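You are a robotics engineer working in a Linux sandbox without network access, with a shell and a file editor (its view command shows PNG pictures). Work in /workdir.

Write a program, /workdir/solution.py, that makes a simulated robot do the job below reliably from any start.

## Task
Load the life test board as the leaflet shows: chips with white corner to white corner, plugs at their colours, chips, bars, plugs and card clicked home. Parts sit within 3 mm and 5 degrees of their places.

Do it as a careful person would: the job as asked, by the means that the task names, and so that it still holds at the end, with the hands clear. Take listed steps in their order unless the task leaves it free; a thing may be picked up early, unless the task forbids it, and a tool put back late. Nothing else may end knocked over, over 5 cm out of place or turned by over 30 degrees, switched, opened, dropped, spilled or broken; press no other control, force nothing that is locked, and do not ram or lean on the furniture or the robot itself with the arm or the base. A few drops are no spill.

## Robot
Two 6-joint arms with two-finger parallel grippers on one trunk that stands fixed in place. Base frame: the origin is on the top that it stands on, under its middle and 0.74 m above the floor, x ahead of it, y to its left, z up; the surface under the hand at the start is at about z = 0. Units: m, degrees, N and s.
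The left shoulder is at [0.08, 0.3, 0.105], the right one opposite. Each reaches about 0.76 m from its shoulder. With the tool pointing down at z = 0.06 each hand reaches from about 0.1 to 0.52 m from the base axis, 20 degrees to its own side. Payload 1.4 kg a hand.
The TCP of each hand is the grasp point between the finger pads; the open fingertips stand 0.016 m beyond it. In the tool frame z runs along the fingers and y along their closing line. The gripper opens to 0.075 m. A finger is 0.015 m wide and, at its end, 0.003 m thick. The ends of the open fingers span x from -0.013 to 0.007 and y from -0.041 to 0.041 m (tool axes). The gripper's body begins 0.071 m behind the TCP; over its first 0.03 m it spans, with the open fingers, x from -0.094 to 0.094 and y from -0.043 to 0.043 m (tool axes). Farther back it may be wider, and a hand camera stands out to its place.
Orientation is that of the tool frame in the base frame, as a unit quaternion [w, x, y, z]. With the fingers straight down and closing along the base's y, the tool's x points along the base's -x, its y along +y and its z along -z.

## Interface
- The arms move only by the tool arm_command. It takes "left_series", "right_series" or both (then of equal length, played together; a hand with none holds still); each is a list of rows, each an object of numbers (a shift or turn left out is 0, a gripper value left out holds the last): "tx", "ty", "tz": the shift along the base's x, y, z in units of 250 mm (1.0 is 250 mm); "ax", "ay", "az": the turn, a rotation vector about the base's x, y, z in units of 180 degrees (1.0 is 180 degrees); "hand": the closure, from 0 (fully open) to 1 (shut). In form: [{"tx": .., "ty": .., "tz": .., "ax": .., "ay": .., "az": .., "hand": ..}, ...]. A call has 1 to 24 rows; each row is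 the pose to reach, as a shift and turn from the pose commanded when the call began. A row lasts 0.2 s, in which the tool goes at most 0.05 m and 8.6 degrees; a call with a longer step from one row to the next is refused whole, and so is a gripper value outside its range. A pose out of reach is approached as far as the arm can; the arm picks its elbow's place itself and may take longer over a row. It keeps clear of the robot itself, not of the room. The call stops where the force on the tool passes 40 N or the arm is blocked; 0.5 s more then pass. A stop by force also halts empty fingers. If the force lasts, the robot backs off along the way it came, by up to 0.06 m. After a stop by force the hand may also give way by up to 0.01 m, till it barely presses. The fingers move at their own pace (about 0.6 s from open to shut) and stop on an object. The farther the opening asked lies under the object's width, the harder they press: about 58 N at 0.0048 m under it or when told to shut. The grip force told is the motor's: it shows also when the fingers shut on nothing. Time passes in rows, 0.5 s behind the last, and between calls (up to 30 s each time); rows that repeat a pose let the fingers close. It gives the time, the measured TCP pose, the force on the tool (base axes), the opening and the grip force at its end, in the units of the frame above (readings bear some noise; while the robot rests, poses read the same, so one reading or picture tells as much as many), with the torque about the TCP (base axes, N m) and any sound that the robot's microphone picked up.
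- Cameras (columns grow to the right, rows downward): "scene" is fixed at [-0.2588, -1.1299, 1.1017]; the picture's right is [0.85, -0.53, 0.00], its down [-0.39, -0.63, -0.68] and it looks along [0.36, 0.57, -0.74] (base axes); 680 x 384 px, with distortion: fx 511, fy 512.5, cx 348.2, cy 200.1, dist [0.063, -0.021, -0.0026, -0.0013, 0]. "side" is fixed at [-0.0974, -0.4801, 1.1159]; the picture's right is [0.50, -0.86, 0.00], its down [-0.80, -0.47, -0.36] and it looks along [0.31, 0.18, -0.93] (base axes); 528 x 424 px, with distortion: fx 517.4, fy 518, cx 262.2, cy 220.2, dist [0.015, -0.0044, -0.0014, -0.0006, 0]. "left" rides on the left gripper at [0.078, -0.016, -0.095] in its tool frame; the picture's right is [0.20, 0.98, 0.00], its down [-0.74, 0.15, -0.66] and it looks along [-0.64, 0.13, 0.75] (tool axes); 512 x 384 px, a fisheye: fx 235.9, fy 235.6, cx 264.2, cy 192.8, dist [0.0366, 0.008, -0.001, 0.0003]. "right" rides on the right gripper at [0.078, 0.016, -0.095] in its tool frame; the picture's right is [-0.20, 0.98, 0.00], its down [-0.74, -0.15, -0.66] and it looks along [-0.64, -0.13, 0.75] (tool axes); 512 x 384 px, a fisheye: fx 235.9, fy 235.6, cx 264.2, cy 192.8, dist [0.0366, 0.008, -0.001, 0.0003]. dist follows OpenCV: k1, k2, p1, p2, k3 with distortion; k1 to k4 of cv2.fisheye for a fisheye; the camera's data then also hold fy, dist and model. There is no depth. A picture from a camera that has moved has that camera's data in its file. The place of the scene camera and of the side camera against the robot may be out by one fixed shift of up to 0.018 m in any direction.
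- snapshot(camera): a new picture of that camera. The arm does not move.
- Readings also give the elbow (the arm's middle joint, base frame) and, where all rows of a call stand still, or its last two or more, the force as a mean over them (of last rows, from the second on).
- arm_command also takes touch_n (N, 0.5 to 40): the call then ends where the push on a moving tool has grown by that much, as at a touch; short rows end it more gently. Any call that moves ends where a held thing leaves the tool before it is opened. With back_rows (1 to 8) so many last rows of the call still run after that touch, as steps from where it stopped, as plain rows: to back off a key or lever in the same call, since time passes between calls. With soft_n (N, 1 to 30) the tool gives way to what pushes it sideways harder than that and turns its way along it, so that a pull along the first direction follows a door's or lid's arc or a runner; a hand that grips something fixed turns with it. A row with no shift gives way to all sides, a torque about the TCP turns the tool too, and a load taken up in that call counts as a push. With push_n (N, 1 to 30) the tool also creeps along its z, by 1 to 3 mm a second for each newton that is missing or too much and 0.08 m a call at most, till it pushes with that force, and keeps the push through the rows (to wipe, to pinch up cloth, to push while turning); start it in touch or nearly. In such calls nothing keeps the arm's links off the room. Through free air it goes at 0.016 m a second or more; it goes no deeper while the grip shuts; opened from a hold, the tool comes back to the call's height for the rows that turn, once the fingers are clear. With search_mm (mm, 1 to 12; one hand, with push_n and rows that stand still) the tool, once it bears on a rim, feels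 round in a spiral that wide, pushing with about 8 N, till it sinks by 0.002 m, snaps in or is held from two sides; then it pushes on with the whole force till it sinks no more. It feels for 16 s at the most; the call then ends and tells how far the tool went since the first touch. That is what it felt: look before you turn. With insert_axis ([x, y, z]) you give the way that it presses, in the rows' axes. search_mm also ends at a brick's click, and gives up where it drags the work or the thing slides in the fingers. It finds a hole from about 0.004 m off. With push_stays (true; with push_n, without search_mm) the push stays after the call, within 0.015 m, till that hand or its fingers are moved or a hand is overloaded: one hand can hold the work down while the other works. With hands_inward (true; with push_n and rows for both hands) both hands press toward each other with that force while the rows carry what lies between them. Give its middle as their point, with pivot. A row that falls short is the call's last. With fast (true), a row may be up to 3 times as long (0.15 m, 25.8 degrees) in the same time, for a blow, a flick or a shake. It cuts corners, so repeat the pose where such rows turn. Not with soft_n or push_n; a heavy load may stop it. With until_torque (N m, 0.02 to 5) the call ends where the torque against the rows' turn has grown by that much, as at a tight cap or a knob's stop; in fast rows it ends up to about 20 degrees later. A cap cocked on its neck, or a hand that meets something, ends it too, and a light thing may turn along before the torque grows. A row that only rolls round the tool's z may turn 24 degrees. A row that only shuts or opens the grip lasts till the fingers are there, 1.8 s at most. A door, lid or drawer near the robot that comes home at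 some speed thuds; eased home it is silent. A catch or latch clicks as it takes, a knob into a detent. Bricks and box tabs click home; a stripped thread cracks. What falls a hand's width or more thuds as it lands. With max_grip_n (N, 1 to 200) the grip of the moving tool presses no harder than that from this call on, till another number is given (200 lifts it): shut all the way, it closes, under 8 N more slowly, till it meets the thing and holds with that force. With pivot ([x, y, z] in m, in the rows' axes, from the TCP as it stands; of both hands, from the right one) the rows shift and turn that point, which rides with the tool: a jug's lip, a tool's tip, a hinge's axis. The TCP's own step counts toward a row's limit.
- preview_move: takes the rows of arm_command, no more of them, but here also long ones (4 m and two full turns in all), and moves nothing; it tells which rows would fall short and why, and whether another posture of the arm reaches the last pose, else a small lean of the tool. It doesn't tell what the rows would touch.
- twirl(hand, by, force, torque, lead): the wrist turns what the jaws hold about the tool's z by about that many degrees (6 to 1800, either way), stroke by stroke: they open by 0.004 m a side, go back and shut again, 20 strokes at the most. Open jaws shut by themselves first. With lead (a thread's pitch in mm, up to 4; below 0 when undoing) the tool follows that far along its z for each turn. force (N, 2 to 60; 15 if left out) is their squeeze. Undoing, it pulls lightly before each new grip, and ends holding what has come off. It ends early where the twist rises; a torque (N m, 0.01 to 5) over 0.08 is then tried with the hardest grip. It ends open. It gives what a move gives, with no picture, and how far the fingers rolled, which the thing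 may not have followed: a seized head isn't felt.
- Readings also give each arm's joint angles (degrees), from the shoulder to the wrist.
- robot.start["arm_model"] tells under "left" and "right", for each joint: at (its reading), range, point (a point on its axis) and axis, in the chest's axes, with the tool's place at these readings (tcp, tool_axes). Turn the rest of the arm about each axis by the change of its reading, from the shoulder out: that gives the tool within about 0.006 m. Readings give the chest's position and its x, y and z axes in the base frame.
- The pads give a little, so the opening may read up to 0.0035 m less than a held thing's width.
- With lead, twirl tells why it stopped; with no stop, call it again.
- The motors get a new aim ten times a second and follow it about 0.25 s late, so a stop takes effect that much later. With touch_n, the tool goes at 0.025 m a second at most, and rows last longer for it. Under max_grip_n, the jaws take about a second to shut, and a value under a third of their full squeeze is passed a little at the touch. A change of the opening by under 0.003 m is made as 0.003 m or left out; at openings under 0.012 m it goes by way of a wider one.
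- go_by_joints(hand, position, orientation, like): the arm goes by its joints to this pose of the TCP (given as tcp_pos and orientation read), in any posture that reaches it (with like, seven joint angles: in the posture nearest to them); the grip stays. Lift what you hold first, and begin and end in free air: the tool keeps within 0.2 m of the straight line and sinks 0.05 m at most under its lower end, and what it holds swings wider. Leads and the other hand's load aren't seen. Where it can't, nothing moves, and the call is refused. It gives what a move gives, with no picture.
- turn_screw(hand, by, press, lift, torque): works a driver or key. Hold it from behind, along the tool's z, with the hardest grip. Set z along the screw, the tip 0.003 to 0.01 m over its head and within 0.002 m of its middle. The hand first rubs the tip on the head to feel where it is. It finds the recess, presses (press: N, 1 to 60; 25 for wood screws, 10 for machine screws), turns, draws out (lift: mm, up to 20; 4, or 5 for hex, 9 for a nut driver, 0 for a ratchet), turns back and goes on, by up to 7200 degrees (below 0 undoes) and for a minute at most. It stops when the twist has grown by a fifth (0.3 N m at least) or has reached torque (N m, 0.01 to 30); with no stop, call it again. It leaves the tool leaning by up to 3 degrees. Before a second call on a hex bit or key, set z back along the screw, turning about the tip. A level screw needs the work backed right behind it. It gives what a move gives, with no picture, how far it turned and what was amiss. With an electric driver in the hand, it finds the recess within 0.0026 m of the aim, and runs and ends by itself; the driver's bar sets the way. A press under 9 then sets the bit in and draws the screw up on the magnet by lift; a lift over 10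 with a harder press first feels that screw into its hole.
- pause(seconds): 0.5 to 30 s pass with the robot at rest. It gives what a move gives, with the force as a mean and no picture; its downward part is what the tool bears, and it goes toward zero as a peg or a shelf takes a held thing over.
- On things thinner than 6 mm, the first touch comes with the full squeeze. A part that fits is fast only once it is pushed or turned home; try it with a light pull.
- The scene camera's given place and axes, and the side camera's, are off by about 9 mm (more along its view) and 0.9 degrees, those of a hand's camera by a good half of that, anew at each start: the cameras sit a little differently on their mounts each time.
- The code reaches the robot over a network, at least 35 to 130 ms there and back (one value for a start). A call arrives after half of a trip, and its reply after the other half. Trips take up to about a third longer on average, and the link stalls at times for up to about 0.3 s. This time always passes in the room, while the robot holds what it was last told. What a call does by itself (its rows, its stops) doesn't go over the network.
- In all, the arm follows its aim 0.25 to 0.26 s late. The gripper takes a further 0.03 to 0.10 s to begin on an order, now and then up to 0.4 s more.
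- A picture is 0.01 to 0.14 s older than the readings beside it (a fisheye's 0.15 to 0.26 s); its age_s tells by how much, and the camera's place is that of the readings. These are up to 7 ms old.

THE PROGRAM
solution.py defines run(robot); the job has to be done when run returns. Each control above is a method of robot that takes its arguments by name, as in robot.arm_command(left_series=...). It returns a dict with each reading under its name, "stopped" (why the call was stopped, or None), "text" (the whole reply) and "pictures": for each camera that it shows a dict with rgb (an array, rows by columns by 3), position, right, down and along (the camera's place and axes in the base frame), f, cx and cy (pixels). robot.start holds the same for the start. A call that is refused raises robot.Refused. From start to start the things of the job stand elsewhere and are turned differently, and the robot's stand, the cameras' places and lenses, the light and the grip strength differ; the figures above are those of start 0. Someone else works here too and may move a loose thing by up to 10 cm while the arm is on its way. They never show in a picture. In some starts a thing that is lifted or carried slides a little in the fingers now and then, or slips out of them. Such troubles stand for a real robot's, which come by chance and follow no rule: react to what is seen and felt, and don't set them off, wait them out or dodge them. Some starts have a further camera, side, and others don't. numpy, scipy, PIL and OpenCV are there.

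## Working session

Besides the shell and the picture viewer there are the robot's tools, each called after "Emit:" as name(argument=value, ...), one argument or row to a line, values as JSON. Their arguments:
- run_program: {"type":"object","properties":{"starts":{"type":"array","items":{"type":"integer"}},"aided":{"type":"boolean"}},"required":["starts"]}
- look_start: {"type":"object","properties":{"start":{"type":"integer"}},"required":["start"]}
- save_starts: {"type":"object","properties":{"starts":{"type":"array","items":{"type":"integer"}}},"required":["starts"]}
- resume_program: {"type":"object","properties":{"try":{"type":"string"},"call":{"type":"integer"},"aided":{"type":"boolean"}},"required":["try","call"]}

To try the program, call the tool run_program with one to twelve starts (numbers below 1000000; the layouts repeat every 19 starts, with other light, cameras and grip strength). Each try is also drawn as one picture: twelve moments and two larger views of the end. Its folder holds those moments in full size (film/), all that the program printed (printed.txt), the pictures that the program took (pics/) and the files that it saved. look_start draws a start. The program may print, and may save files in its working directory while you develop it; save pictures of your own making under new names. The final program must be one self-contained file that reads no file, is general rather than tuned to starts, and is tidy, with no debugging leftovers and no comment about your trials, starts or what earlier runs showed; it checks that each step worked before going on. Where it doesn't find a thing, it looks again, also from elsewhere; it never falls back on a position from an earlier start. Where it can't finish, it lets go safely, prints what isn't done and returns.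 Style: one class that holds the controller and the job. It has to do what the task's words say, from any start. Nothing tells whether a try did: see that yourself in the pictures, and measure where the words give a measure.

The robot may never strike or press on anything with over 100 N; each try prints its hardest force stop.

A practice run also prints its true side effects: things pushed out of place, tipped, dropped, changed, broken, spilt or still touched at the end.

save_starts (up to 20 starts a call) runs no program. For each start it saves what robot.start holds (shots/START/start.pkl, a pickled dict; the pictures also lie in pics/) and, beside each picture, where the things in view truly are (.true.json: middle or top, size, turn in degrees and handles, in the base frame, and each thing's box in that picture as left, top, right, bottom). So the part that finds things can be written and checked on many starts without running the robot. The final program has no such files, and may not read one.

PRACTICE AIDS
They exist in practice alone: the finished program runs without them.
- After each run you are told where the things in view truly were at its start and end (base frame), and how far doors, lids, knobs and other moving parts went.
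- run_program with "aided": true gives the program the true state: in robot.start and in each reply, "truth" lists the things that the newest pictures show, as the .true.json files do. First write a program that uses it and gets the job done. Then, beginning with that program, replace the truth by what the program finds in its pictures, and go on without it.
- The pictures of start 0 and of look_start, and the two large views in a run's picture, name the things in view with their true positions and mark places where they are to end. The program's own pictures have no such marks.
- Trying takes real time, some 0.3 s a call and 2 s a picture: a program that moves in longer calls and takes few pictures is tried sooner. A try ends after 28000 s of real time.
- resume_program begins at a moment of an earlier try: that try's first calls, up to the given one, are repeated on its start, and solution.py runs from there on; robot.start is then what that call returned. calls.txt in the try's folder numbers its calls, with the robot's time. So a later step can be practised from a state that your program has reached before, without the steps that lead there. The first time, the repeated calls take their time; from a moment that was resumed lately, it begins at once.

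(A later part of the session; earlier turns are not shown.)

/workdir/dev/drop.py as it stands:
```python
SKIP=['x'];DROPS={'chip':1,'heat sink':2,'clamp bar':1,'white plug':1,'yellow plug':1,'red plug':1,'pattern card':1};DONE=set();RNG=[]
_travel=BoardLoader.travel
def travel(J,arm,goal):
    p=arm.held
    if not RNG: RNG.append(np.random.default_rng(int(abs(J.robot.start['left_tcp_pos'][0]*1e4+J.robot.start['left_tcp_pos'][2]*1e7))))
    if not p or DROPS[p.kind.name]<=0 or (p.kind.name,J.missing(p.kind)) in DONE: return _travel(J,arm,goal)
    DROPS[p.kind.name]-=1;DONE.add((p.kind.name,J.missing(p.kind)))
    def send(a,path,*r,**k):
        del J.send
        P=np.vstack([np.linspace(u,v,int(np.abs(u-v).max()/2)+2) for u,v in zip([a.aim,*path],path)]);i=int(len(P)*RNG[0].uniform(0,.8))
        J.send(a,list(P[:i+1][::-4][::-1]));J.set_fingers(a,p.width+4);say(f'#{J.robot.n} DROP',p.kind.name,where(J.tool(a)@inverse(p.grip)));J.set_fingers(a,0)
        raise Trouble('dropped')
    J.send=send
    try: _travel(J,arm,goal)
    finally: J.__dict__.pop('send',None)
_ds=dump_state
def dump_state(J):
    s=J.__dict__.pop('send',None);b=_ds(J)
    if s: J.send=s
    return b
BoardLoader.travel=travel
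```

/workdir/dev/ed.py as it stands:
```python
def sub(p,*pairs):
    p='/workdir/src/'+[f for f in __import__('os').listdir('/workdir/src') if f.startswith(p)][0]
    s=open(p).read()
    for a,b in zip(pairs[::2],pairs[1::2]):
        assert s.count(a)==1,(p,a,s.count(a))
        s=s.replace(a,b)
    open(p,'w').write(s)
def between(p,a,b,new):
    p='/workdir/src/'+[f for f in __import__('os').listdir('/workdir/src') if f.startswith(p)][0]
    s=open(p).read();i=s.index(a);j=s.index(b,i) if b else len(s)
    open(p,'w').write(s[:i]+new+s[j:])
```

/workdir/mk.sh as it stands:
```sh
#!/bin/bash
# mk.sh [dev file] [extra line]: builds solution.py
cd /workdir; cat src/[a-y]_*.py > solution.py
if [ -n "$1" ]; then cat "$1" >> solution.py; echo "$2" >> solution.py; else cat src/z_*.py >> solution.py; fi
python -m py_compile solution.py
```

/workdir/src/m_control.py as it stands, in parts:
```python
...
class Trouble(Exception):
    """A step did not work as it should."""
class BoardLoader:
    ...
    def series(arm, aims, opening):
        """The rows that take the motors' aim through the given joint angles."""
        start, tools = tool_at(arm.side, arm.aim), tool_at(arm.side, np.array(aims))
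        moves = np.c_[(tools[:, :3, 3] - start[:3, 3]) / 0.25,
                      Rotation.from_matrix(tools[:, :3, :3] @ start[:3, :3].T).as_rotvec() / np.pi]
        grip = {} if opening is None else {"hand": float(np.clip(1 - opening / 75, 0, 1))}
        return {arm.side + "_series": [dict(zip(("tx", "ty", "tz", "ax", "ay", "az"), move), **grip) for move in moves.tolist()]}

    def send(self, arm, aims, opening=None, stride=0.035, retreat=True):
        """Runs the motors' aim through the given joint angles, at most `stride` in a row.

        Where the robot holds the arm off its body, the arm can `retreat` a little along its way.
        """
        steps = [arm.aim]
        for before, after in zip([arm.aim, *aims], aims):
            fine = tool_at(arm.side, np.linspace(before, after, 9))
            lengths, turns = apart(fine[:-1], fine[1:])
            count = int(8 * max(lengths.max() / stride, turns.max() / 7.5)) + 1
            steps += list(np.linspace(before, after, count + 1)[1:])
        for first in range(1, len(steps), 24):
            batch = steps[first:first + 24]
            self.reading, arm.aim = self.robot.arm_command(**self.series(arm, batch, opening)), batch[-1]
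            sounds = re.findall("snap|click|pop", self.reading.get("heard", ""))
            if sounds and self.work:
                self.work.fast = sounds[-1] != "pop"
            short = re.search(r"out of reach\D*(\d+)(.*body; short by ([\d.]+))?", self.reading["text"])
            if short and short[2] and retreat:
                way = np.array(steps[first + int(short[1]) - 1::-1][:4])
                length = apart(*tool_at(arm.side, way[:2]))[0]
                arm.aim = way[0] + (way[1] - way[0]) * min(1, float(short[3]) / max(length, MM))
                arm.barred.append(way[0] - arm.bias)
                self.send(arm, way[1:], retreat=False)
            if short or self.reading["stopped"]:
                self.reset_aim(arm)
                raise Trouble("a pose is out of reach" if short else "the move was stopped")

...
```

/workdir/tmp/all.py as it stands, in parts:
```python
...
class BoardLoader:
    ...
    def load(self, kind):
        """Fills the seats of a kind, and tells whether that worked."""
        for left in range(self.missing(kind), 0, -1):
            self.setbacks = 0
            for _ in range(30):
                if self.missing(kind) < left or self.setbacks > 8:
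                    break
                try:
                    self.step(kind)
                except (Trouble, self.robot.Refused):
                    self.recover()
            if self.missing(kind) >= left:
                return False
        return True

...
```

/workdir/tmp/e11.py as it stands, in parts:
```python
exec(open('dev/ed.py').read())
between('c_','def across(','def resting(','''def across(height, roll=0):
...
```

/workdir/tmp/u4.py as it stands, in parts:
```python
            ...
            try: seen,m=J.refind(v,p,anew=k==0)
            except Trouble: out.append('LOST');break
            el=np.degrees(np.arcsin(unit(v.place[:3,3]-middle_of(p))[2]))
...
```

```bash
cd /workdir && cat src/f_arm.py src/g_map.py; cat dev/trace.py | head -120
```

```text
# ---------------------------------------------------------------- the arms

SHOULDERS = {"left": np.array([0.06, 0.3, 0.105]), "right": np.array([0.06, -0.3, 0.105])}
JOINT_RANGE = np.array([[-146, -88, 2, -88, 2, -118], [146, 118, 175, 88, 178, 118]])
JOINT_FRICTION = np.array([0.17, 0.32, 0.46, 0.44, 0.4, 0.3])   # how far a moving joint trails its aim
LOAD_FRICTION = np.array([0, 0.43, 0, 0, 0, 0])                 # and how much more as the arm reaches out
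# How an arm differs from its readings: six joint offsets, four sags, the foot's shift (mm) and the foot's tilt.
USUAL_TERMS = np.array([0, 0, 0, 0, 0, 0, 0.5, 0, 0.5, 0, 0, 0, -2, 0, -0.8])
TERM_SPREADS = np.array([1, 0.6, 0.6, 2.5, 1.5, 3.5, 0.4, 0.2, 0.4, 0.4, 15, 15, 5, 0.4, 0.4])
UPPER_ARM, FOREARM, FOREARM_RISE, WRIST_DROP = 0.264, 0.245, 0.06, 0.074
JOINT_STIFFNESS = np.array([80, 80, 80, 10, 10, 10]) * DEG      # N m for a degree
JOINT_LEVERS = np.array([1, 1, 1, 0.6, 0.5, 0.4])               # how much a joint moves the hand
TRAVEL_HEIGHT = 0.155
DOWN = turn("y", 180)
FLANGE = DOWN @ shift(0.044, 0, 0.1663)


def links(side, angles):
    """The frames of the elbow, the wrist and the tool."""
    q = np.moveaxis(np.asarray(angles), -1, 0)
    shoulder = shift(*SHOULDERS[side]) @ turn("z", q[0]) @ shift(0.02) @ turn("y", q[1])
    elbow = shoulder @ shift(0, 0, UPPER_ARM) @ turn("y", q[2] - 90)
    wrist = elbow @ shift(FOREARM, 0, FOREARM_RISE) @ turn("y", q[3] - 90)
    return elbow, wrist, wrist @ shift(0, 0, -WRIST_DROP) @ turn("x", 90 - q[4]) @ turn("z", -q[5]) @ FLANGE


def tool_at(side, angles):
    return links(side, angles)[2]


def angles_for(side, tool):
    """The joint angles that give a pose of the tool, and how far the elbow stays from being stretched."""
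    flange = shift(*-SHOULDERS[side]) @ tool @ inverse(FLANGE)
    swing = np.arctan2(flange[..., 1, 3], flange[..., 0, 3]) / DEG
    m = turn("z", -swing) @ flange
    pitch = np.arctan2(m[..., 0, 2], m[..., 2, 2])
    out, up = m[..., 0, 3] + WRIST_DROP * np.sin(pitch) - 0.02, m[..., 2, 3] + WRIST_DROP * np.cos(pitch)
    lower = np.hypot(FOREARM, FOREARM_RISE)
    bend = np.arccos(np.clip((out ** 2 + up ** 2 - UPPER_ARM ** 2 - lower ** 2) / (2 * UPPER_ARM * lower), -1, 1))
    lift = (np.arctan2(out, up) - np.arctan2(lower * np.sin(bend), UPPER_ARM + lower * np.cos(bend))) / DEG
    elbow = (bend + np.arctan2(FOREARM_RISE, FOREARM)) / DEG
    angles = np.stack([swing, lift, elbow, pitch / DEG + 180 - lift - elbow,
                       90 + np.arcsin(np.clip(m[..., 1, 2], -1, 1)) / DEG,
                       -np.arctan2(m[..., 1, 0], m[..., 1, 1]) / DEG], -1)
    return angles, (bend / DEG - 14) / 2


def jacobian(side, angles, point=np.eye(4)):
    """Shift and turn in the base's axes of a point that rides with the tool, for a degree of each joint."""
    here = tool_at(side, angles) @ point
    moved = tool_at(side, angles + 0.01 * np.eye(6)) @ point
    turns = Rotation.from_matrix(moved[:, :3, :3] @ here[:3, :3].T).as_rotvec()
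    return np.c_[moved[:, :3, 3] - here[:3, 3], turns].T / 0.01


def shoulder_load(angles):
    return np.sin(angles[..., 1] * DEG) + 0.6 * np.sin((angles[..., 1] + angles[..., 2]) * DEG)


def joint_errors(terms, angles):
    """True minus read joint angles: an offset for each joint, and the sag of four joints under the arm's weight."""
    q = np.moveaxis(angles, -1, 0) * DEG
    pitch, forearm = q[1] + q[2] + q[3] - np.pi, np.sin(q[1] + q[2])
    loads = np.stack([shoulder_load(angles) - 1, forearm - 1, -np.sin(pitch), -np.cos(q[4])], -1)
    errors = np.zeros(np.shape(angles)) + terms[:6]
    errors[..., 1:5] += terms[6:10] * loads
    return errors


def footing(arm):
    """How an arm's foot is shifted and tilted against the readings' frame."""
    shoulder, terms = SHOULDERS[arm.side], arm.terms
    return shift(*shoulder + terms[10:13] * MM) @ turn("x", terms[13]) @ turn("y", terms[14]) @ shift(*-shoulder)


def true_tool(arm, motors):
    return footing(arm) @ tool_at(arm.side, motors + joint_errors(arm.terms, motors))


def motors_for(arm, tool):
    """The motors' angles that truly give a pose of the tool, and how far they stay from their limits."""
    angles, stretch = angles_for(arm.side, inverse(footing(arm)) @ tool)
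    motors = angles - joint_errors(arm.terms, angles - joint_errors(arm.terms, angles))
    return motors, np.minimum(np.minimum(motors - JOINT_RANGE[0], JOINT_RANGE[1] - motors).min(-1), stretch)


def hand_pose(position, yaw, pitch=0.0):
    """A tool pose: fingers down and camera behind them at no yaw; with pitch the fingers point ahead."""
    return pose(position=position) @ turn("z", yaw) @ turn("y", -np.asarray(pitch)) @ DOWN


def lookout(arm, swing, radius, roll=0):
    """A posture at a bearing and a distance from an arm's foot that looks over the table from above everything on it."""
    point = (shift(*SHOULDERS[arm.side][:2], TRAVEL_HEIGHT) @ turn("z", swing) @ shift(radius))[..., :3, 3]
    return np.clip(motors_for(arm, hand_pose(point, swing - roll))[0], JOINT_RANGE[0] + 4, JOINT_RANGE[1] - 4)


# ---------------------------------------------------------------- what stands in the way

CELL, MAP_CORNER, MAP_SIZE = 2 * MM, np.array([-0.4, -1.0]), (620, 1000)
FREE, UNSEEN, HOLDER, STRAY = 1, 0, -1, -2      # what is known of a cell of the table
HOLDER_TOP = 12 * MM
BARRED = -1                                     # the room at a posture that the robot has refused
MAST = [disc(0, 0, 104, 0, 60, "dark", 16), disc(0, 0, 72, 0, 100, "dark"),
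        *(box(-105 - 10 * step, 0, 260 - 20 * step, 46, 0, 150 + 48 * step, "dark") for step in range(12))]
LEAFLET_STEPS = [box(0, 10 * step, 436, 208 - 20 * step, 0, 28 * (step + 1), "paper") for step in range(10)]
HAND_BULK = np.float32(skin([box(-42, 0, 110, 88, -110, -66, "dark"), box(-87, 0, 20, 88, -66, -56, "dark"),
                             disc(-44, 0, 80, -270, -110, "dark"), box(40, 0, 64, 50, -110, -80, "dark"),
                             box(83, 0, 24, 56, -125, -101, "dark")], 24))
FOREARM_BULK = np.float32([[x, 0, 10] for x in range(40, 250, 40)]) * MM
HAND_CAMERA = np.array([78, 0, -95]) * MM
WRIST_BULK = np.float32([[-60, 0, -30], [0, 0, -30], [45, 0, -106], [75, 0, -106], [105, 0, -106]]) * MM


@lru_cache(maxsize=None)
def finger_skin(opening, spacing=5):
    """Points on both fingers, with their hollow backs filled in."""
    backs = [loft(*([(x, sign * (opening / 2 + y), z) for x in span for y in sides]
                    for z, span, sides in ((16, (-5.2, 0), (0, 3)), (-60, (-90, -50), (3.4, 26.8)))), "dark") for sign in (1, -1)]
    return np.float32(skin(finger_solids(1, opening) + finger_solids(-1, opening) + backs, spacing))


def cells(points):
    index = ((points[..., :2] - np.float32(MAP_CORNER)) / CELL).astype(np.int32)
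    return np.clip(index[..., 0], 0, MAP_SIZE[0] - 1), np.clip(index[..., 1], 0, MAP_SIZE[1] - 1)


@lru_cache(maxsize=None)
def cell_points():
    x, y = np.meshgrid(*(MAP_CORNER[k] + CELL * (np.arange(MAP_SIZE[k]) + 0.5) for k in (0, 1)), indexing="ij")
    return np.float32(np.stack([x, y, 0 * x], -1))


def paint_cells(grid, points, value):
    """Fills the cells under the hull of points."""
    cv2.fillConvexPoly(grid, cv2.convexHull(np.c_[cells(points)[::-1]]), float(value))
    return grid


def height_maps(ground, lumps):
    """The height of things over each cell, widened by 2, 6, 14, 30 and 50 mm. Each lump is the corners of a solid."""
    heights = np.float32(ground < UNSEEN) * np.float32(HOLDER_TOP)
    for corners in sorted(lumps, key=lambda corners: corners[:, 2].max()):
        paint_cells(heights, corners, corners[:, 2].max())
    widened = []
    for step in range(25):
        heights = cv2.dilate(heights, cv2.getStructuringElement(cv2.MORPH_CROSS if step % 2 else cv2.MORPH_RECT, (3, 3)))
        widened.append(heights)
    return Record(tight=widened[0], near=widened[2], wide=widened[6], far=widened[14], remote=widened[24])


def clearance(tools, points, heights):
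    """For each pose of a stack, how high the lowest of the points stays over the things under it."""
    least = np.zeros(len(tools))
    for first in range(0, len(tools), 2000):
        moved = apply(np.float32(tools[first:first + 2000]), points)
        least[first:first + 2000] = (moved[..., 2] - heights[cells(moved)]).min(-1)
    return least


def arm_lumps(arm, motors):
    """An idle arm as columns."""
    elbow, wrist, tool = links(arm.side, motors)
    shoulder = SHOULDERS[arm.side] + apply(turn("z", motors[0]), (0.02, 0, 0))
    joints = [*np.linspace(shoulder, elbow[:3, 3], 5), wrist[:3, 3], apply(wrist, WRIST_BULK[-1]) + (0, 0, 0.03)]
    posts = [disc(0, 0, min(60 + 10 * step, 90), 0, 45, "dark").corners + joint for step, joint in enumerate(joints)]
    return [*map(np.vstack, zip(posts, posts[1:])), apply(tool, np.r_[HAND_BULK, finger_skin(75)])]


def beyond(*excesses):
    """The distances of points from a solid, given how far they lie beyond its bounds along each axis."""
    return np.sqrt(sum(excess.clip(0) ** 2 for excess in excesses))


def self_room(arm, motors, fingers):
    """How far the hand stays from where the robot doesn't let it go: its upper arm, the arms' feet and the mast."""
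    hand, slack = np.r_[HAND_BULK, fingers], np.float32([6] * len(HAND_BULK) + [0] * len(fingers))[:, None]
    elbow, _, tool = links(arm.side, motors)
    room, bent, back = np.ones(len(motors)), motors[:, 2] > 95, tool[:, 0, 3] < 0.28
    upper_arm = elbow[bent] @ turn("y", 90 - motors[bent, 2]) @ shift(-0.0085, 0, -UPPER_ARM)
    x, y, z = apply(np.float32(inverse(upper_arm) @ tool[bent]), hand).T / MM
    room[bent] = (beyond(x, abs(y), -z) - 53 + slack).min(0) * MM
    x, y, z = apply(np.float32(tool[back]), hand).T / MM
    mast, ahead, aside = np.hypot(x, y), abs(x - 60), abs(abs(y) - 300)
    cores = [beyond(mast - 33, z - 72), beyond(ahead - 25, aside - 90, z - 52), beyond(np.hypot(ahead, aside) - 12, z - 140)]
    room[back] = np.minimum(room[back], (np.min([*cores, mast - 8], axis=0) - 12 + slack).min(0) * MM)
    for barred in arm.barred:
        room[np.linalg.norm((motors - barred) * JOINT_LEVERS, axis=1) < 4] = BARRED
    return room


def crowding(room):
    """The price of coming close to the robot's own body."""
    return 15 * np.exp(-room.clip(-0.01) / (5 * MM))


def bearing_down(arm, tool, point, force):
    """The motors' aim that presses down through a point without letting the soft joints tilt the tool, and its price.

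    The push slants a little where that keeps the aim off the robot's own body.
    """
    motors, (x, y) = motors_for(arm, tool)[0], combinations(*[np.linspace(-0.2, 0.2, 5)] * 2)
    torques = force * np.c_[x, y, 0 * x - 1] @ jacobian(arm.side, motors, shift(*apply(inverse(tool), point)))[:3] / DEG
    aims = motors + torques / JOINT_STIFFNESS
    prices = crowding(self_room(arm, aims, finger_skin(26, 12)) - 8 * MM) + 25 * np.hypot(x, y)
    return aims[prices.argmin()], prices.min()


def body_room(arm, motors, tools, hand_map, wrist_map):
    """How far the hand's body, the wrist and the forearm stay over all things."""
    elbows, wrists, _ = footing(arm) @ np.array(links(arm.side, motors))
    return np.min([clearance(tools, HAND_BULK, hand_map), clearance(wrists, WRIST_BULK, wrist_map),
                   clearance(elbows, FOREARM_BULK, wrist_map)], axis=0)


def work_costs(arm, tools, openings, maps, strict=1.0, roomy=False, lift=0.035):
    """What it costs to come down from a `lift` to poses of the tool and work there; infinite where the arm can't."""
    openings, costs = np.broadcast_to(openings, tools.shape[:-2]), np.full(tools.shape[:-2], np.inf)
    able = (tools[..., 2, 2] < -0.45 - 0.1 * strict) & (np.linalg.norm(tools[..., :3, 3] - SHOULDERS[arm.side], axis=-1) < 0.74)
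    (motors, lifted), spares = motors_for(arm, shift(z=np.array([[0], [lift]])) @ tools[able])
    spare = np.minimum(spares[0], spares[1] + 1)
    kept = spare > 0.5 + 1.5 * strict
    able[able] = kept
    tools, openings, motors, lifted, spare = tools[able], openings[able], motors[kept], lifted[kept], spare[kept]
    room, own = body_room(arm, motors, tools, maps.wide, maps.far), np.ones(len(tools))
    clear = room > MM
    clear[~clear] = body_room(arm, motors[~clear], tools[~clear], maps.near, maps.wide) > MM * strict
    for opening in np.unique(openings):
        chosen, fingers = (openings == opening) & clear, finger_skin(round(opening), 12)
        points, heights = (fingers, maps.wide) if roomy else (finger_skin(round(opening)), maps.tight)
        clear[chosen] = clearance(tools[chosen], points, heights) > MM * strict
        own[chosen & clear] = np.minimum(*(self_room(arm, angles[chosen & clear], fingers) for angles in (motors, lifted)))
    clear &= own > (6 * strict - 9) * MM
    tilt = np.arccos(-tools[:, 2, 2].clip(-1, 1)) / DEG
    price = (tilt / 30) ** 2 + (tilt / 50) ** 8 + 4 / spare + (motors[:, 5] / 150) ** 2
    price += 8 * MM / np.maximum(room, MM) + crowding(own)
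    price[clear] += (3 if roomy else 0.7) * (body_room(arm, motors[clear], tools[clear], maps.far, maps.remote) < 0)
    costs[able] = np.where(clear, price, np.inf)
    return costs


def way_cost(arm, start, end, reach, maps):
    """The price of passing near things on a straight move of the joints. `reach` are the fingers' and load's points.

    An arm that starts too close to something may move away from it.
    """
    motors = np.linspace(start, end, int(np.abs(end - start).max() / 1.5) + 2)
    tools, own = true_tool(arm, motors), self_room(arm, motors, reach)
    close = np.minimum(body_room(arm, motors, tools, maps.tight, maps.wide), own) < -2 * MM
    if clearance(tools, reach, maps.tight).min() < -2 * MM or close[close.argmin():].any():
        return np.inf
    room = np.min([clearance(tools, reach, maps.wide), body_room(arm, motors, tools, maps.wide, maps.far), own], axis=0)
    far = np.minimum(clearance(tools, reach, maps.far), body_room(arm, motors, tools, maps.far, maps.remote))
    return (100 * close + 0.5 * np.clip(20 - room / MM, 0, 40) + 0.05 * np.clip(15 - far / MM, 0, 40)).sum()


def route(arm, start, goal, reach, maps):
    """The postures to pass on the cheapest way to a goal, or None. Straight up from either end is always allowed."""
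    ends, lifts = true_tool(arm, np.array([start, goal])), shift(z=np.array([0.02, 0.04, 0.07, 0.1]))[:, None]
    level = hand_pose(ends[:, :3, 3], np.arctan2(-ends[:, 0, 1], ends[:, 1, 1]) / DEG)
    halfway = np.array([between(end, flat, 0.5) for end, flat in zip(ends, level)])
    ring = lookout(arm, *combinations(np.arange(-140, 141, 20), (0.12, 0.2, 0.3), (start[5], goal[5], 0)))
    tools = np.concatenate([ends, *lifts @ ends, *lifts @ halfway, *lifts @ level, true_tool(arm, ring)])
    nodes, spare = motors_for(arm, tools)
    nodes[:2], usable = (start, goal), clearance(tools, np.r_[reach, HAND_BULK], maps.wide) > 0
    usable[:10] = True
    usable[2:] &= spare[2:] > 1
    costs = np.linalg.norm((nodes[:, None] - nodes) * JOINT_LEVERS, axis=-1) + 5
    costs[~usable] = costs[:, ~usable] = np.inf
    checked = np.zeros(costs.shape, bool)
    while True:
        before, path = dijkstra(costs.T, indices=1, return_predecessors=True)[1], [0]
        while path[-1] > 1 or len(path) == 1:
            path.append(before[path[-1]])
        if path[-1] < 0:
            return None
        unchecked = [(i, j) for i, j in zip(path, path[1:]) if not checked[i, j]]
        if not unchecked:
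            return nodes[path[1:]]
        for i, j in unchecked:
            price = way_cost(arm, nodes[i], nodes[j], reach, maps)
            costs[i, j] += min(price, 100) if abs(i - j) == 2 and i + j < 18 else price
            checked[i, j] = True


PICK_GAP, RELEASE_GAP = 18, 8       # millimetres by which the fingers stand wider than the part


def press_poses():
    """Poses of the tool that set the lowest corner of the shut fingertips on the origin."""
    yaw, pitch, roll = combinations(np.arange(0, 360, 15), np.arange(-42, 43, 7), np.arange(-24, 25, 8))
    corner = shift((1 + 5 * np.sign(pitch)) * MM, 2 * np.sign(roll) * MM, 0.016)
    return turn("z", yaw) @ turn("y", 180 - pitch) @ turn("x", roll) @ inverse(corner)


def pick_poses(part):
    """The poses, openings and prices to take a part with: square on, or askew or leaning so that the fingers turn it.

    A camera that comes low over the table tells the part's distance poorly.
    """
    kind, ways = part.kind, [(0, 0, PICK_GAP)] + [(skew, 0, 10) for skew in range(-45, 46, 15)]
    skews, leans, gaps = np.array(ways + [(0, -11, 12), (0, 11, 12)] * is_plug(kind)).T[..., None]
    tools = part.place @ kind.grips
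    tips = tools @ shift(MM, 0, 0.016)
    pivots = pose(position=tips[:, :3, 3])
    openings = (kind.widths + 15 * np.abs(np.sin(skews * DEG))) / np.cos(skews * DEG) + gaps
    prices = kind.prices + (PICK_GAP - gaps) / 8 + np.abs(skews) * kind.widths ** 2 / 1000
    prices += np.abs(leans) * (0.1 + kind.prices / 3)
    prices += 3 * np.clip(1 - apply(tools, HAND_CAMERA)[:, 2] / 0.07, 0, 1) + np.where(openings > 75, np.inf, 0)
    turns = pivots @ turn("z", skews) @ inverse(pivots) @ tips @ turn("x", leans) @ inverse(tips)
    return shift(z=0.23 * MM * np.abs(leans)) @ turns @ tools, openings.clip(0, 75).round(), prices


import pickle,time,traceback,sys,functools
np.set_printoptions(precision=2,suppress=True,linewidth=200,legacy='1.25')
LOG=open('trace.txt','a',buffering=1);CALLS=[];TRUTH={}
def say(*a): print(re.sub(' +',' ',' '.join(map(str,a))).replace('[ ','[').replace(' ]',']'),file=LOG)
class Rec:
    def __init__(s,r): s.r=r;s.start=r.start;s.Refused=r.Refused;s.n=0;s.t=0;s.f=open('calls.pkl','wb');pickle.dump(dict(r.start),s.f)
    def __getattr__(s,name):
        def call(**k):
            s.n+=1
            try: o=getattr(s.r,name)(**k)
            except s.Refused as e: say('  REFUSED',name,e);pickle.dump((name,k,str(e)),s.f);raise
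            TRUTH.update({t['name']+str(t.get('id','')):t for t in o.get('truth') or []});pickle.dump((name,k,o),s.f);s.f.flush();s.t=o.get('t',s.t)
            extra={x:y for x,y in o.items() if not x.startswith(('left_','right_','chest')) and 'joints allow' not in x and x not in('t','text','pictures','truth','stops so far') and y}
            if extra and name!='preview_move': say(f'  #{s.n} {name}',extra)
            return o
        return call
def tw(m): t=to_twist(m);return np.r_[t[:3]/MM,t[3:]/DEG].round(1)
def wrap(name,after):
    f=getattr(BoardLoader,name)
    def g(self,*a,**k):
        o=f(self,*a,**k);m=after(self,o,*a,**k)
        if m is not None: say(f'#{self.robot.n} t{self.robot.t:.0f} {name}',m)
        return o
    setattr(BoardLoader,name,g)
def where(p): return f"({p[0,3]*1000:.0f},{p[1,3]*1000:.0f},{p[2,3]*1000:.0f},y{np.arctan2(p[1,0],p[0,0])/DEG if abs(p[2,0])<.5 else np.arctan2(-p[0,1],p[1,1])/DEG:.0f}{'' if p[2,2]>.99 or abs(p[2,1])>.99 else ',UD' if p[2,2]<-.99 else ',SIDE' if abs(p[2,0])>.99 else ',LEAN'})"
def tilt(T): return round(np.arccos(np.clip(-T[2,2],-1,1))/DEG)
wrap('survey',lambda J,o,*a,**k:f"board {where(J.board)} leaflet {where(J.leaflet)} "+' '.join(f"{p.kind.name[:3]}{where(p.place)}{p.score:.2f}" for p in J.parts)+f"\n labels {J.labels.ravel()} terms {J.arms[0].terms} {J.arms[1].terms}")
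wrap('plan',lambda J,m,p:f"{p.kind.name} {where(p.place)} price inf left"+' held '*bool(J.holder()) if not m else f"{p.kind.name} {where(p.place)} price {m.price:.1f} {m.arm.side} "+('held' if J.holder() else f"skew{apart(m.start,m.grip)[1]:.0f} open{m.opening:.0f}")+f" w{m.width} tilt {tilt(p.place@m.grip)}>{tilt(m.place@m.grip)} to {where(m.place)} {'seat' if m.seat is not None else 'spot'}")
wrap('refind',lambda J,o,v,p,s=0:f"moved {o[1]/MM:.1f} {where(o[0])} dz{(o[0]-p.place)[2,3]/MM:.1f} {p.score:.2f}")
wrap('fit_held',lambda J,o,v,*a:f"{tw(inverse(v.arm.held.first_sight)@v.arm.held.sight)} w{J.opening(v.arm):.1f} m{LAST[0].matched:.2f}")
wrap('over_seat',lambda J,o,a,s:f"{tw(o[1])} m{LAST[0].matched:.2f}")
wrap('touch_down',lambda J,o,a,s,d:f"{a.held.kind.name[:8]} {'RIM' if d[0,3]==0.0035 else tw(d)[[0,1,5]]} {tw(o[1]@shift(z=-a.held.kind.mouth))}")
wrap('check_seated',lambda J,o,a,p:f"{p.kind.name} {tw(inverse(o)@J.tool(a)@a.mount@LAST[0].place)} m{LAST[0].matched:.2f}")
import pickle,zlib,io
def _ids(): return {id(k):i for i,k in enumerate(KINDS)}
def dump_state(J):
    f=io.BytesIO();p=pickle.Pickler(f);ids=_ids();p.persistent_id=lambda o:ids.get(id(o))
    d={k:v for k,v in J.__dict__.items() if k not in('robot',)}
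    d['reading']={k:v for k,v in d['reading'].items() if k!='pictures'}
    p.dump(d);return zlib.compress(f.getvalue(),1)
STATES=open('states.pkl','wb')
for _n in('plan','travel','make_fast'):
    def _mk(f):
        def g(self,*a,**k):
            self.args=a;pickle.dump((self.robot.n,dump_state(self)),STATES);STATES.flush();return f(self,*a,**k)
        return g
    setattr(BoardLoader,_n,_mk(getattr(BoardLoader,_n)))
wrap('push',lambda J,o,a,t,p,f:f"{f}N off {((J.tool(a)-t)[:3,3]/MM).round(1)} F {J.reading[a.side+'_wrist_force']}")
wrap('glide',lambda J,o,a,g,*r,free=True:f"{'free' if free else 'touch'} off {((J.tool(a)-g)[:3,3]/MM).round(1)} rot {tw(inverse(g)@J.tool(a))[3:]} F {J.reading[a.side+'_wrist_force']}")
_rec=BoardLoader.recover
def recover(self):
    e=sys.exc_info();say(f'#{self.robot.n} TROUBLE',repr(e[1])[:200],'<',' '.join(f.name for f in traceback.extract_tb(e[2]) if f.name!='g'));_rec(self)
BoardLoader.recover=recover
LAST=[None];_fit=fit
def fit(*a,**k):
    LAST[0]=_fit(*a,**k);return LAST[0]
def run(robot):
    J=BoardLoader(Rec(robot))
    try: J.do_job()
    except Exception: say('CRASH',traceback.format_exc()[-700:].replace('\n','|'));print('CRASH')
    say('END cpu',round(time.process_time()),'MB',__import__('resource').getrusage(0).ru_maxrss>>10,'missing',[J.missing(k) for k in KINDS])
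SKIP=[]
_load=BoardLoader.load
BoardLoader.load=lambda J,k: True if k.name in SKIP else (_load(J,k) or bool(SKIP))
wrap('plan_shove',lambda J,m,p:f"{p.kind.name} {m and (m.arm.side,tilt(m.start),(m.stroke[:2,3]/MM).round())}")
```

```bash
cd /workdir && cp -r src bak/src_l && cat > tmp/e1.py <<'EOF'
exec(open('dev/ed.py').read())
sub('m_', """            self.reading, arm.aim = self.robot.arm_command(**self.series(arm, batch, opening)), batch[-1]
""", """            try:
                self.reading, arm.aim = self.robot.arm_command(**self.series(arm, batch, opening)), batch[-1]
            except self.robot.Refused as refusal:
                raise Trouble("the move was refused") from refusal
""")
sub('p_', "except (Trouble, self.robot.Refused):", "except Trouble:")
EOF
python tmp/e1.py && ./mk.sh dev/trace.py "$(cat dev/drop.py)" && cat drops.py | head -40; ls runs | tail -5; df -h /workdir | tail -1
```

```text
import sys,re,glob,numpy as np
sys.path.insert(0,'dev');from calls import calls
NM={'chip':'ceramic chip','white plug':'white load plug','red plug':'red load plug','yellow plug':'yellow load plug'}
SH={"isn't where":'gone','another grip':'regrip',"didn't close":'noclose','out of reach':'reach','was stopped':'stop',"doesn't lie":'badhold',"doesn't enter":'noenter','has moved':'moved',"doesn't sit":'nosit',"doesn't click":'noclick','no clear way':'noway',"isn't seen":'noboard','jams':'jam','dropped':''}
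for d in sorted(glob.glob(f'runs/{sys.argv[1]}*')):
    run=d[5:];C=calls(run);L=open(d+'/trace.txt').read().splitlines();print('==',run)
    for i,l in enumerate(L):
        if ' DROP ' not in l: continue
        n=int(l.split()[0][1:]);k=re.search(r'DROP (.*) \(',l)[1];p=np.array(re.search(r'\((-?\d+),(-?\d+),(-?\d+)',l).groups(),float)
        T=[t for c in C[n+3:n+75] if isinstance(c[2],dict) for t in c[2].get('truth') or [] if t['name']==NM.get(k,k)]
        t=min(T,key=lambda t:np.linalg.norm(np.array(t['centre'][:2])*1000-p[:2])) if T else None
        out=[]
        for m in L[i+1:]:
            w=m.split()
            if ' DROP ' in m: break
            if len(w)>3 and w[2]=='plan':
                if k not in m: break
                if ' held ' in m: out.append('>'+('inf' if 'inf' in m else 'S' if 'seat' in m else 'T'))
                else: out.append(w[0]+re.search(r'\(.*?\)',m)[0]+('inf' if 'price inf' in m else ''))
            elif 'TROUBLE' in m: out.append(next((v for a,v in SH.items() if a in m),'?'))
            elif 'plan_shove' in m: out.append('noshove' if 'None' in m else 'shove')
            elif len(w)>3 and w[2]=='survey': out.append('sv')
            elif "'snap'" in m or ('check_seated heat' in m): out.append('OK');break
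        s=re.sub(r'(sv ){3,}','sv* ',' '.join(out)+' ')
        print(f"#{n} {k} z{p[2]:.0f} ->",t and (np.round(np.array(t['centre'])*1000).astype(int).tolist(),t['yaw'],t['tilt']),s[:int(sys.argv[2]) if len(sys.argv)>2 else 230])
038_start173
038_start177
038_start181
038_start186
038_start189
/dev/vda        252G   11G   71G  14% /
```

Emit:
run_program(
  starts=[190,195,196,197,200,204],
  aided=true,
)

```text
start 190: the program ran to its end; ended at 2997 s after 1958 calls; force stops 0; side effects: none; picture: runs/039_start190/film.png
truly, at the start (base frame, m): heat sink middle [0.345, 0.092, 0.013], turned -12.0 degrees; heat sink middle [0.1, 0.072, 0.013], turned 66.0 degrees; heat sink middle [0.438, -0.177, 0.013], turned 173.0 degrees; ceramic chip middle [0.219, 0.037, 0.017], turned -92.0 degrees; clamp bar middle [0.289, -0.646, 0.006], turned -89.0 degrees; red load plug middle [0.17, -0.757, 0.007], turned 131.0 degrees; ceramic chip middle [0.216, -0.038, 0.017], turned -92.0 degrees; clamp bar middle [0.275, -0.682, 0.006], turned -90.0 degrees; yellow load plug middle [0.121, -0.496, 0.007], turned -147.0 degrees; ceramic chip middle [0.213, -0.113, 0.017], turned -92.0 degrees; clamp bar middle [0.248, -0.774, 0.006], turned -112.0 degrees; white load plug middle [0.091, -0.583, 0.007], turned 52.0 degrees; pattern card middle [0.318, -0.57, 0.032], turned -85.0 degrees; board leaflet middle [0.56, -0.46, 0.133], turned -82.0 degrees; card block middle [0.318, -0.569, 0.007], turned -85.0 degrees; chip stand middle [0.216, -0.038, 0.006], turned -92.0 degrees
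truly, at the end (base frame, m): heat sink middle [0.255, -0.271, 0.045], turned -90.0 degrees; heat sink middle [0.255, -0.35, 0.045], turned 90.0 degrees; heat sink middle [0.256, -0.429, 0.045], turned 90.0 degrees; clamp bar middle [0.256, -0.27, 0.064], turned -90.0 degrees; red load plug middle [0.189, -0.27, 0.033], turned -90.0 degrees; clamp bar middle [0.256, -0.35, 0.064], turned -90.0 degrees; yellow load plug middle [0.189, -0.35, 0.032], turned 89.0 degrees; clamp bar middle [0.256, -0.43, 0.064], turned -90.0 degrees; white load plug middle [0.189, -0.43, 0.032], turned -90.0 degrees; pattern card middle [0.296, -0.004, 0.005], turned 117.0 degrees; plug carrier middle [0.177, -0.635, 0.005], turned -91.0 degrees
Not done: 1 x pattern card

start 195: the program ran to its end; ended at 2599 s after 1655 calls; force stops 0; side effects: none; picture: runs/039_start195/film.png
truly, at the start (base frame, m): heat sink middle [0.049, 0.087, 0.013], turned -150.0 degrees; heat sink middle [0.077, -0.143, 0.013], turned -113.0 degrees; heat sink middle [0.453, 0.211, 0.013], turned 146.0 degrees; ceramic chip middle [0.185, -0.082, 0.017], turned 33.0 degrees; clamp bar middle [0.54, 0.508, 0.006], turned 32.0 degrees; red load plug middle [0.67, 0.279, 0.007], turned -143.0 degrees; ceramic chip middle [0.248, -0.041, 0.017], turned 33.0 degrees; clamp bar middle [0.549, 0.584, 0.006], turned 38.0 degrees; yellow load plug middle [0.581, 0.323, 0.007], turned 118.0 degrees; ceramic chip middle [0.311, 0.0, 0.017], turned 33.0 degrees; clamp bar middle [0.633, 0.58, 0.006], turned 56.0 degrees; white load plug middle [0.664, 0.356, 0.007], turned -149.0 degrees; pattern card middle [0.494, 0.444, 0.032], turned 67.0 degrees; card block middle [0.493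, 0.443, 0.007], turned 67.0 degrees; plug carrier middle [0.605, 0.435, 0.005], turned 45.0 degrees; chip stand middle [0.248, -0.041, 0.006], turned 33.0 degrees
truly, at the end (base frame, m): heat sink middle [0.406, 0.344, 0.045], turned -135.0 degrees; heat sink middle [0.35, 0.288, 0.045], turned -135.0 degrees; heat sink middle [0.293, 0.23, 0.045], turned 45.0 degrees; clamp bar middle [0.293, 0.231, 0.064], turned -135.0 degrees; red load plug middle [0.341, 0.183, 0.032], turned -135.0 degrees; ceramic chip middle [0.406, 0.344, 0.028], turned 45.0 degrees; clamp bar middle [0.406, 0.344, 0.064], turned -135.0 degrees; yellow load plug middle [0.397, 0.24, 0.033], turned -135.0 degrees; clamp bar middle [0.349, 0.287, 0.064], turned -135.0 degrees; white load plug middle [0.454, 0.296, 0.032], turned 45.0 degrees; pattern card middle [0.569, 0.646, 0.005], turned -57.0 degrees; card block middle [0.493, 0.443, 0.007], turned 68.0 degrees; board leaflet middle [0.221, 0.589, 0.133], turned 24.0 degrees; plug carrier middle [0.605, 0.434, 0.005], turned 45.0 degrees
Not done: 1 x pattern card

start 196: the program ran to its end; ended at 2605 s after 1658 calls; force stops 0; side effects: none; picture: runs/039_start196/film.png
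truly, at the start (base frame, m): heat sink middle [0.368, 0.386, 0.013], turned -139.0 degrees; heat sink middle [0.314, 0.227, 0.013], turned -84.0 degrees; heat sink middle [0.378, -0.048, 0.013], turned -69.0 degrees; ceramic chip middle [0.177, 0.187, 0.017], turned -118.0 degrees; clamp bar middle [0.39, -0.215, 0.006], turned -99.0 degrees; red load plug middle [0.249, -0.404, 0.007], turned -116.0 degrees; ceramic chip middle [0.141, 0.121, 0.017], turned -118.0 degrees; clamp bar middle [0.412, -0.296, 0.006], turned -36.0 degrees; yellow load plug middle [0.137, -0.11, 0.007], turned -95.0 degrees; ceramic chip middle [0.106, 0.055, 0.017], turned -118.0 degrees; clamp bar middle [0.228, -0.5, 0.006], turned 97.0 degrees; white load plug middle [0.085, -0.171, 0.007], turned 29.0 degrees; pattern card middle [0.311, -0.28, 0.032], turned -72.0 degrees; card block middle [0.31, -0.279, 0.007], turned -72.0 degrees; plug carrier middle [0.18, -0.335, 0.005], turned -90.0 degrees; board leaflet middle [0.559, 0.037, 0.133], turned -89.0 degrees
truly, at the end (base frame, m): heat sink middle [0.255, 0.03, 0.045], turned -90.0 degrees; heat sink middle [0.255, -0.05, 0.045], turned -90.0 degrees; heat sink middle [0.44, -0.375, 0.013], turned 69.0 degrees; clamp bar middle [0.256, 0.03, 0.064], turned -90.0 degrees; red load plug middle [0.189, 0.03, 0.032], turned 90.0 degrees; clamp bar middle [0.256, -0.05, 0.064], turned -90.0 degrees; yellow load plug middle [0.189, -0.05, 0.032], turned 90.0 degrees; ceramic chip middle [0.256, -0.13, 0.028], turned -90.0 degrees; clamp bar middle [0.256, -0.13, 0.064], turned 90.0 degrees; white load plug middle [0.122, -0.042, 0.007], turned 145.0 degrees; pattern card middle [0.255, -0.243, 0.005], turned 23.0 degrees
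Not done: 1 x heat sink
Not done: 1 x white plug
Not done: 1 x pattern card

start 197: the program ran to its end; ended at 2941 s after 1990 calls; force stops 0; side effects: none; picture: runs/039_start197/film.png
truly, at the start (base frame, m): heat sink middle [0.205, 0.159, 0.013], turned -116.0 degrees; heat sink middle [0.385, -0.303, 0.013], turned -175.0 degrees; heat sink middle [0.368, -0.108, 0.013], turned -59.0 degrees; ceramic chip middle [0.239, 0.025, 0.017], turned -99.0 degrees; clamp bar middle [0.365, -0.665, 0.006], turned -178.0 degrees; red load plug middle [0.307, -0.679, 0.007], turned -175.0 degrees; ceramic chip middle [0.228, -0.049, 0.017], turned -99.0 degrees; clamp bar middle [0.25, -0.586, 0.006], turned 53.0 degrees; yellow load plug middle [0.086, -0.566, 0.018], turned -88.0 degrees; ceramic chip middle [0.217, -0.123, 0.017], turned -99.0 degrees; clamp bar middle [0.251, -0.678, 0.006], turned -172.0 degrees; white load plug middle [0.037, -0.587, 0.007], turned 174.0 degrees; pattern card middle [0.381, -0.533, 0.032], turned -107.0 degrees; board leaflet middle [0.562, -0.448, 0.133], turned -83.0 degrees; card block middle [0.382, -0.532, 0.007], turned -107.0 degrees; chip stand middle [0.228, -0.049, 0.006], turned -99.0 degrees
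truly, at the end (base frame, m): heat sink middle [0.257, -0.429, 0.045], turned 90.0 degrees; heat sink middle [0.256, -0.35, 0.045], turned -90.0 degrees; heat sink middle [0.257, -0.27, 0.045], turned -90.0 degrees; clamp bar middle [0.256, -0.27, 0.064], turned -90.0 degrees; red load plug middle [0.189, -0.27, 0.032], turned -91.0 degrees; clamp bar middle [0.148, 0.059, 0.008], turned -119.0 degrees; yellow load plug middle [0.189, -0.35, 0.033], turned -91.0 degrees; clamp bar middle [0.256, -0.43, 0.064], turned -90.0 degrees; white load plug middle [0.19, -0.43, 0.033], turned -90.0 degrees; pattern card middle [0.329, -0.596, 0.005], turned -150.0 degrees; plug carrier middle [0.087, -0.621, 0.005], turned -88.0 degrees
Not done: 1 x clamp bar
Not done: 1 x pattern card

start 200: the program ran to its end; ended at 3093 s after 1989 calls; force stops 0; side effects: none; picture: runs/039_start200/film.png
truly, at the start (base frame, m): heat sink middle [0.102, 0.028, 0.013], turned -7.0 degrees; heat sink middle [0.389, -0.129, 0.013], turned -67.0 degrees; heat sink middle [0.293, 0.095, 0.013], turned 103.0 degrees; ceramic chip middle [0.185, 0.18, 0.017], turned -90.0 degrees; clamp bar middle [0.271, -0.473, 0.006], turned -85.0 degrees; red load plug middle [0.027, -0.485, 0.007], turned -33.0 degrees; ceramic chip middle [0.185, 0.105, 0.017], turned -90.0 degrees; clamp bar middle [0.329, -0.55, 0.006], turned -117.0 degrees; yellow load plug middle [0.139, -0.358, 0.007], turned -36.0 degrees; ceramic chip middle [0.185, 0.03, 0.017], turned -90.0 degrees; clamp bar middle [0.241, -0.651, 0.006], turned -168.0 degrees; white load plug middle [0.107, -0.549, 0.007], turned 111.0 degrees; pattern card middle [0.321, -0.383, 0.032], turned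 -81.0 degrees; card block middle [0.32, -0.382, 0.007], turned -81.0 degrees; board leaflet middle [0.563, -0.221, 0.133], turned -93.0 degrees; chip stand middle [0.185, 0.105, 0.006], turned -90.0 degrees
truly, at the end (base frame, m): heat sink middle [0.3, 0.115, 0.022], turned 178.0 degrees; heat sink middle [0.256, -0.2, 0.045], turned -90.0 degrees; heat sink middle [0.256, -0.12, 0.045], turned 90.0 degrees; clamp bar middle [0.256, -0.2, 0.064], turned -90.0 degrees; red load plug middle [0.189, -0.12, 0.032], turned 90.0 degrees; clamp bar middle [0.256, -0.28, 0.064], turned -90.0 degrees; yellow load plug middle [0.189, -0.199, 0.033], turned 89.0 degrees; ceramic chip middle [0.256, -0.28, 0.028], turned -90.0 degrees; clamp bar middle [0.256, -0.12, 0.064], turned -90.0 degrees; white load plug middle [0.189, -0.28, 0.033], turned 90.0 degrees; pattern card middle [0.26, -0.488, 0.005], turned 0.0 degrees; plug carrier middle [0.18, -0.485, 0.005], turned -90.0 degrees
Not done: 1 x heat sink
Not done: 1 x pattern card

start 204: the program ran to its end; ended at 4742 s after 3477 calls; force stops 1, the hardest at 48 N; side effects: lt card is still touched; picture: runs/039_start204/film.png
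truly, at the start (base frame, m): heat sink middle [0.442, 0.554, 0.013], turned -95.0 degrees; heat sink middle [-0.031, 0.502, 0.013], turned 80.0 degrees; heat sink middle [0.314, 0.401, 0.013], turned 141.0 degrees; ceramic chip middle [0.19, 0.605, 0.017], turned -96.0 degrees; clamp bar middle [0.315, -0.092, 0.006], turned -108.0 degrees; red load plug middle [-0.059, -0.082, 0.007], turned 26.0 degrees; ceramic chip middle [0.183, 0.53, 0.017], turned -96.0 degrees; clamp bar middle [0.225, -0.163, 0.006], turned 99.0 degrees; yellow load plug middle [0.062, 0.141, 0.007], turned 70.0 degrees; ceramic chip middle [0.175, 0.456, 0.017], turned -96.0 degrees; clamp bar middle [0.193, -0.262, 0.006], turned 95.0 degrees; white load plug middle [0.025, -0.096, 0.007], turned -30.0 degrees; pattern card middle [0.3, -0.018, 0.032], turned -123.0 degrees; board leaflet middle [0.508, 0.107, 0.133], turned -83.0 degrees; chip stand middle [0.183, 0.53, 0.006], turned -96.0 degrees; card block middle [0.301, -0.017, 0.007], turned -123.0 degrees
truly, at the end (base frame, m): heat sink middle [0.294, 0.455, 0.013], turned -30.0 degrees; heat sink middle [0.206, 0.2, 0.045], turned -90.0 degrees; heat sink middle [0.206, 0.119, 0.045], turned -90.0 degrees; clamp bar middle [0.206, 0.28, 0.064], turned -90.0 degrees; red load plug middle [0.048, -0.041, 0.007], turned 132.0 degrees; clamp bar middle [0.206, 0.2, 0.064], turned -90.0 degrees; yellow load plug middle [0.139, 0.2, 0.032], turned -90.0 degrees; ceramic chip middle [0.202, 0.245, 0.028], turned 180.0 degrees; clamp bar middle [0.206, 0.12, 0.064], turned -90.0 degrees; white load plug middle [0.139, 0.12, 0.032], turned 90.0 degrees; pattern card middle [-0.138, -0.603, 0.127], turned -123.0 degrees; chip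 stand middle [0.183, 0.53, 0.006], turned -96.0 degrees
Not done: 1 x chip
Not done: 1 x heat sink
Not done: 1 x red plug
Not done: 1 x pattern card
```

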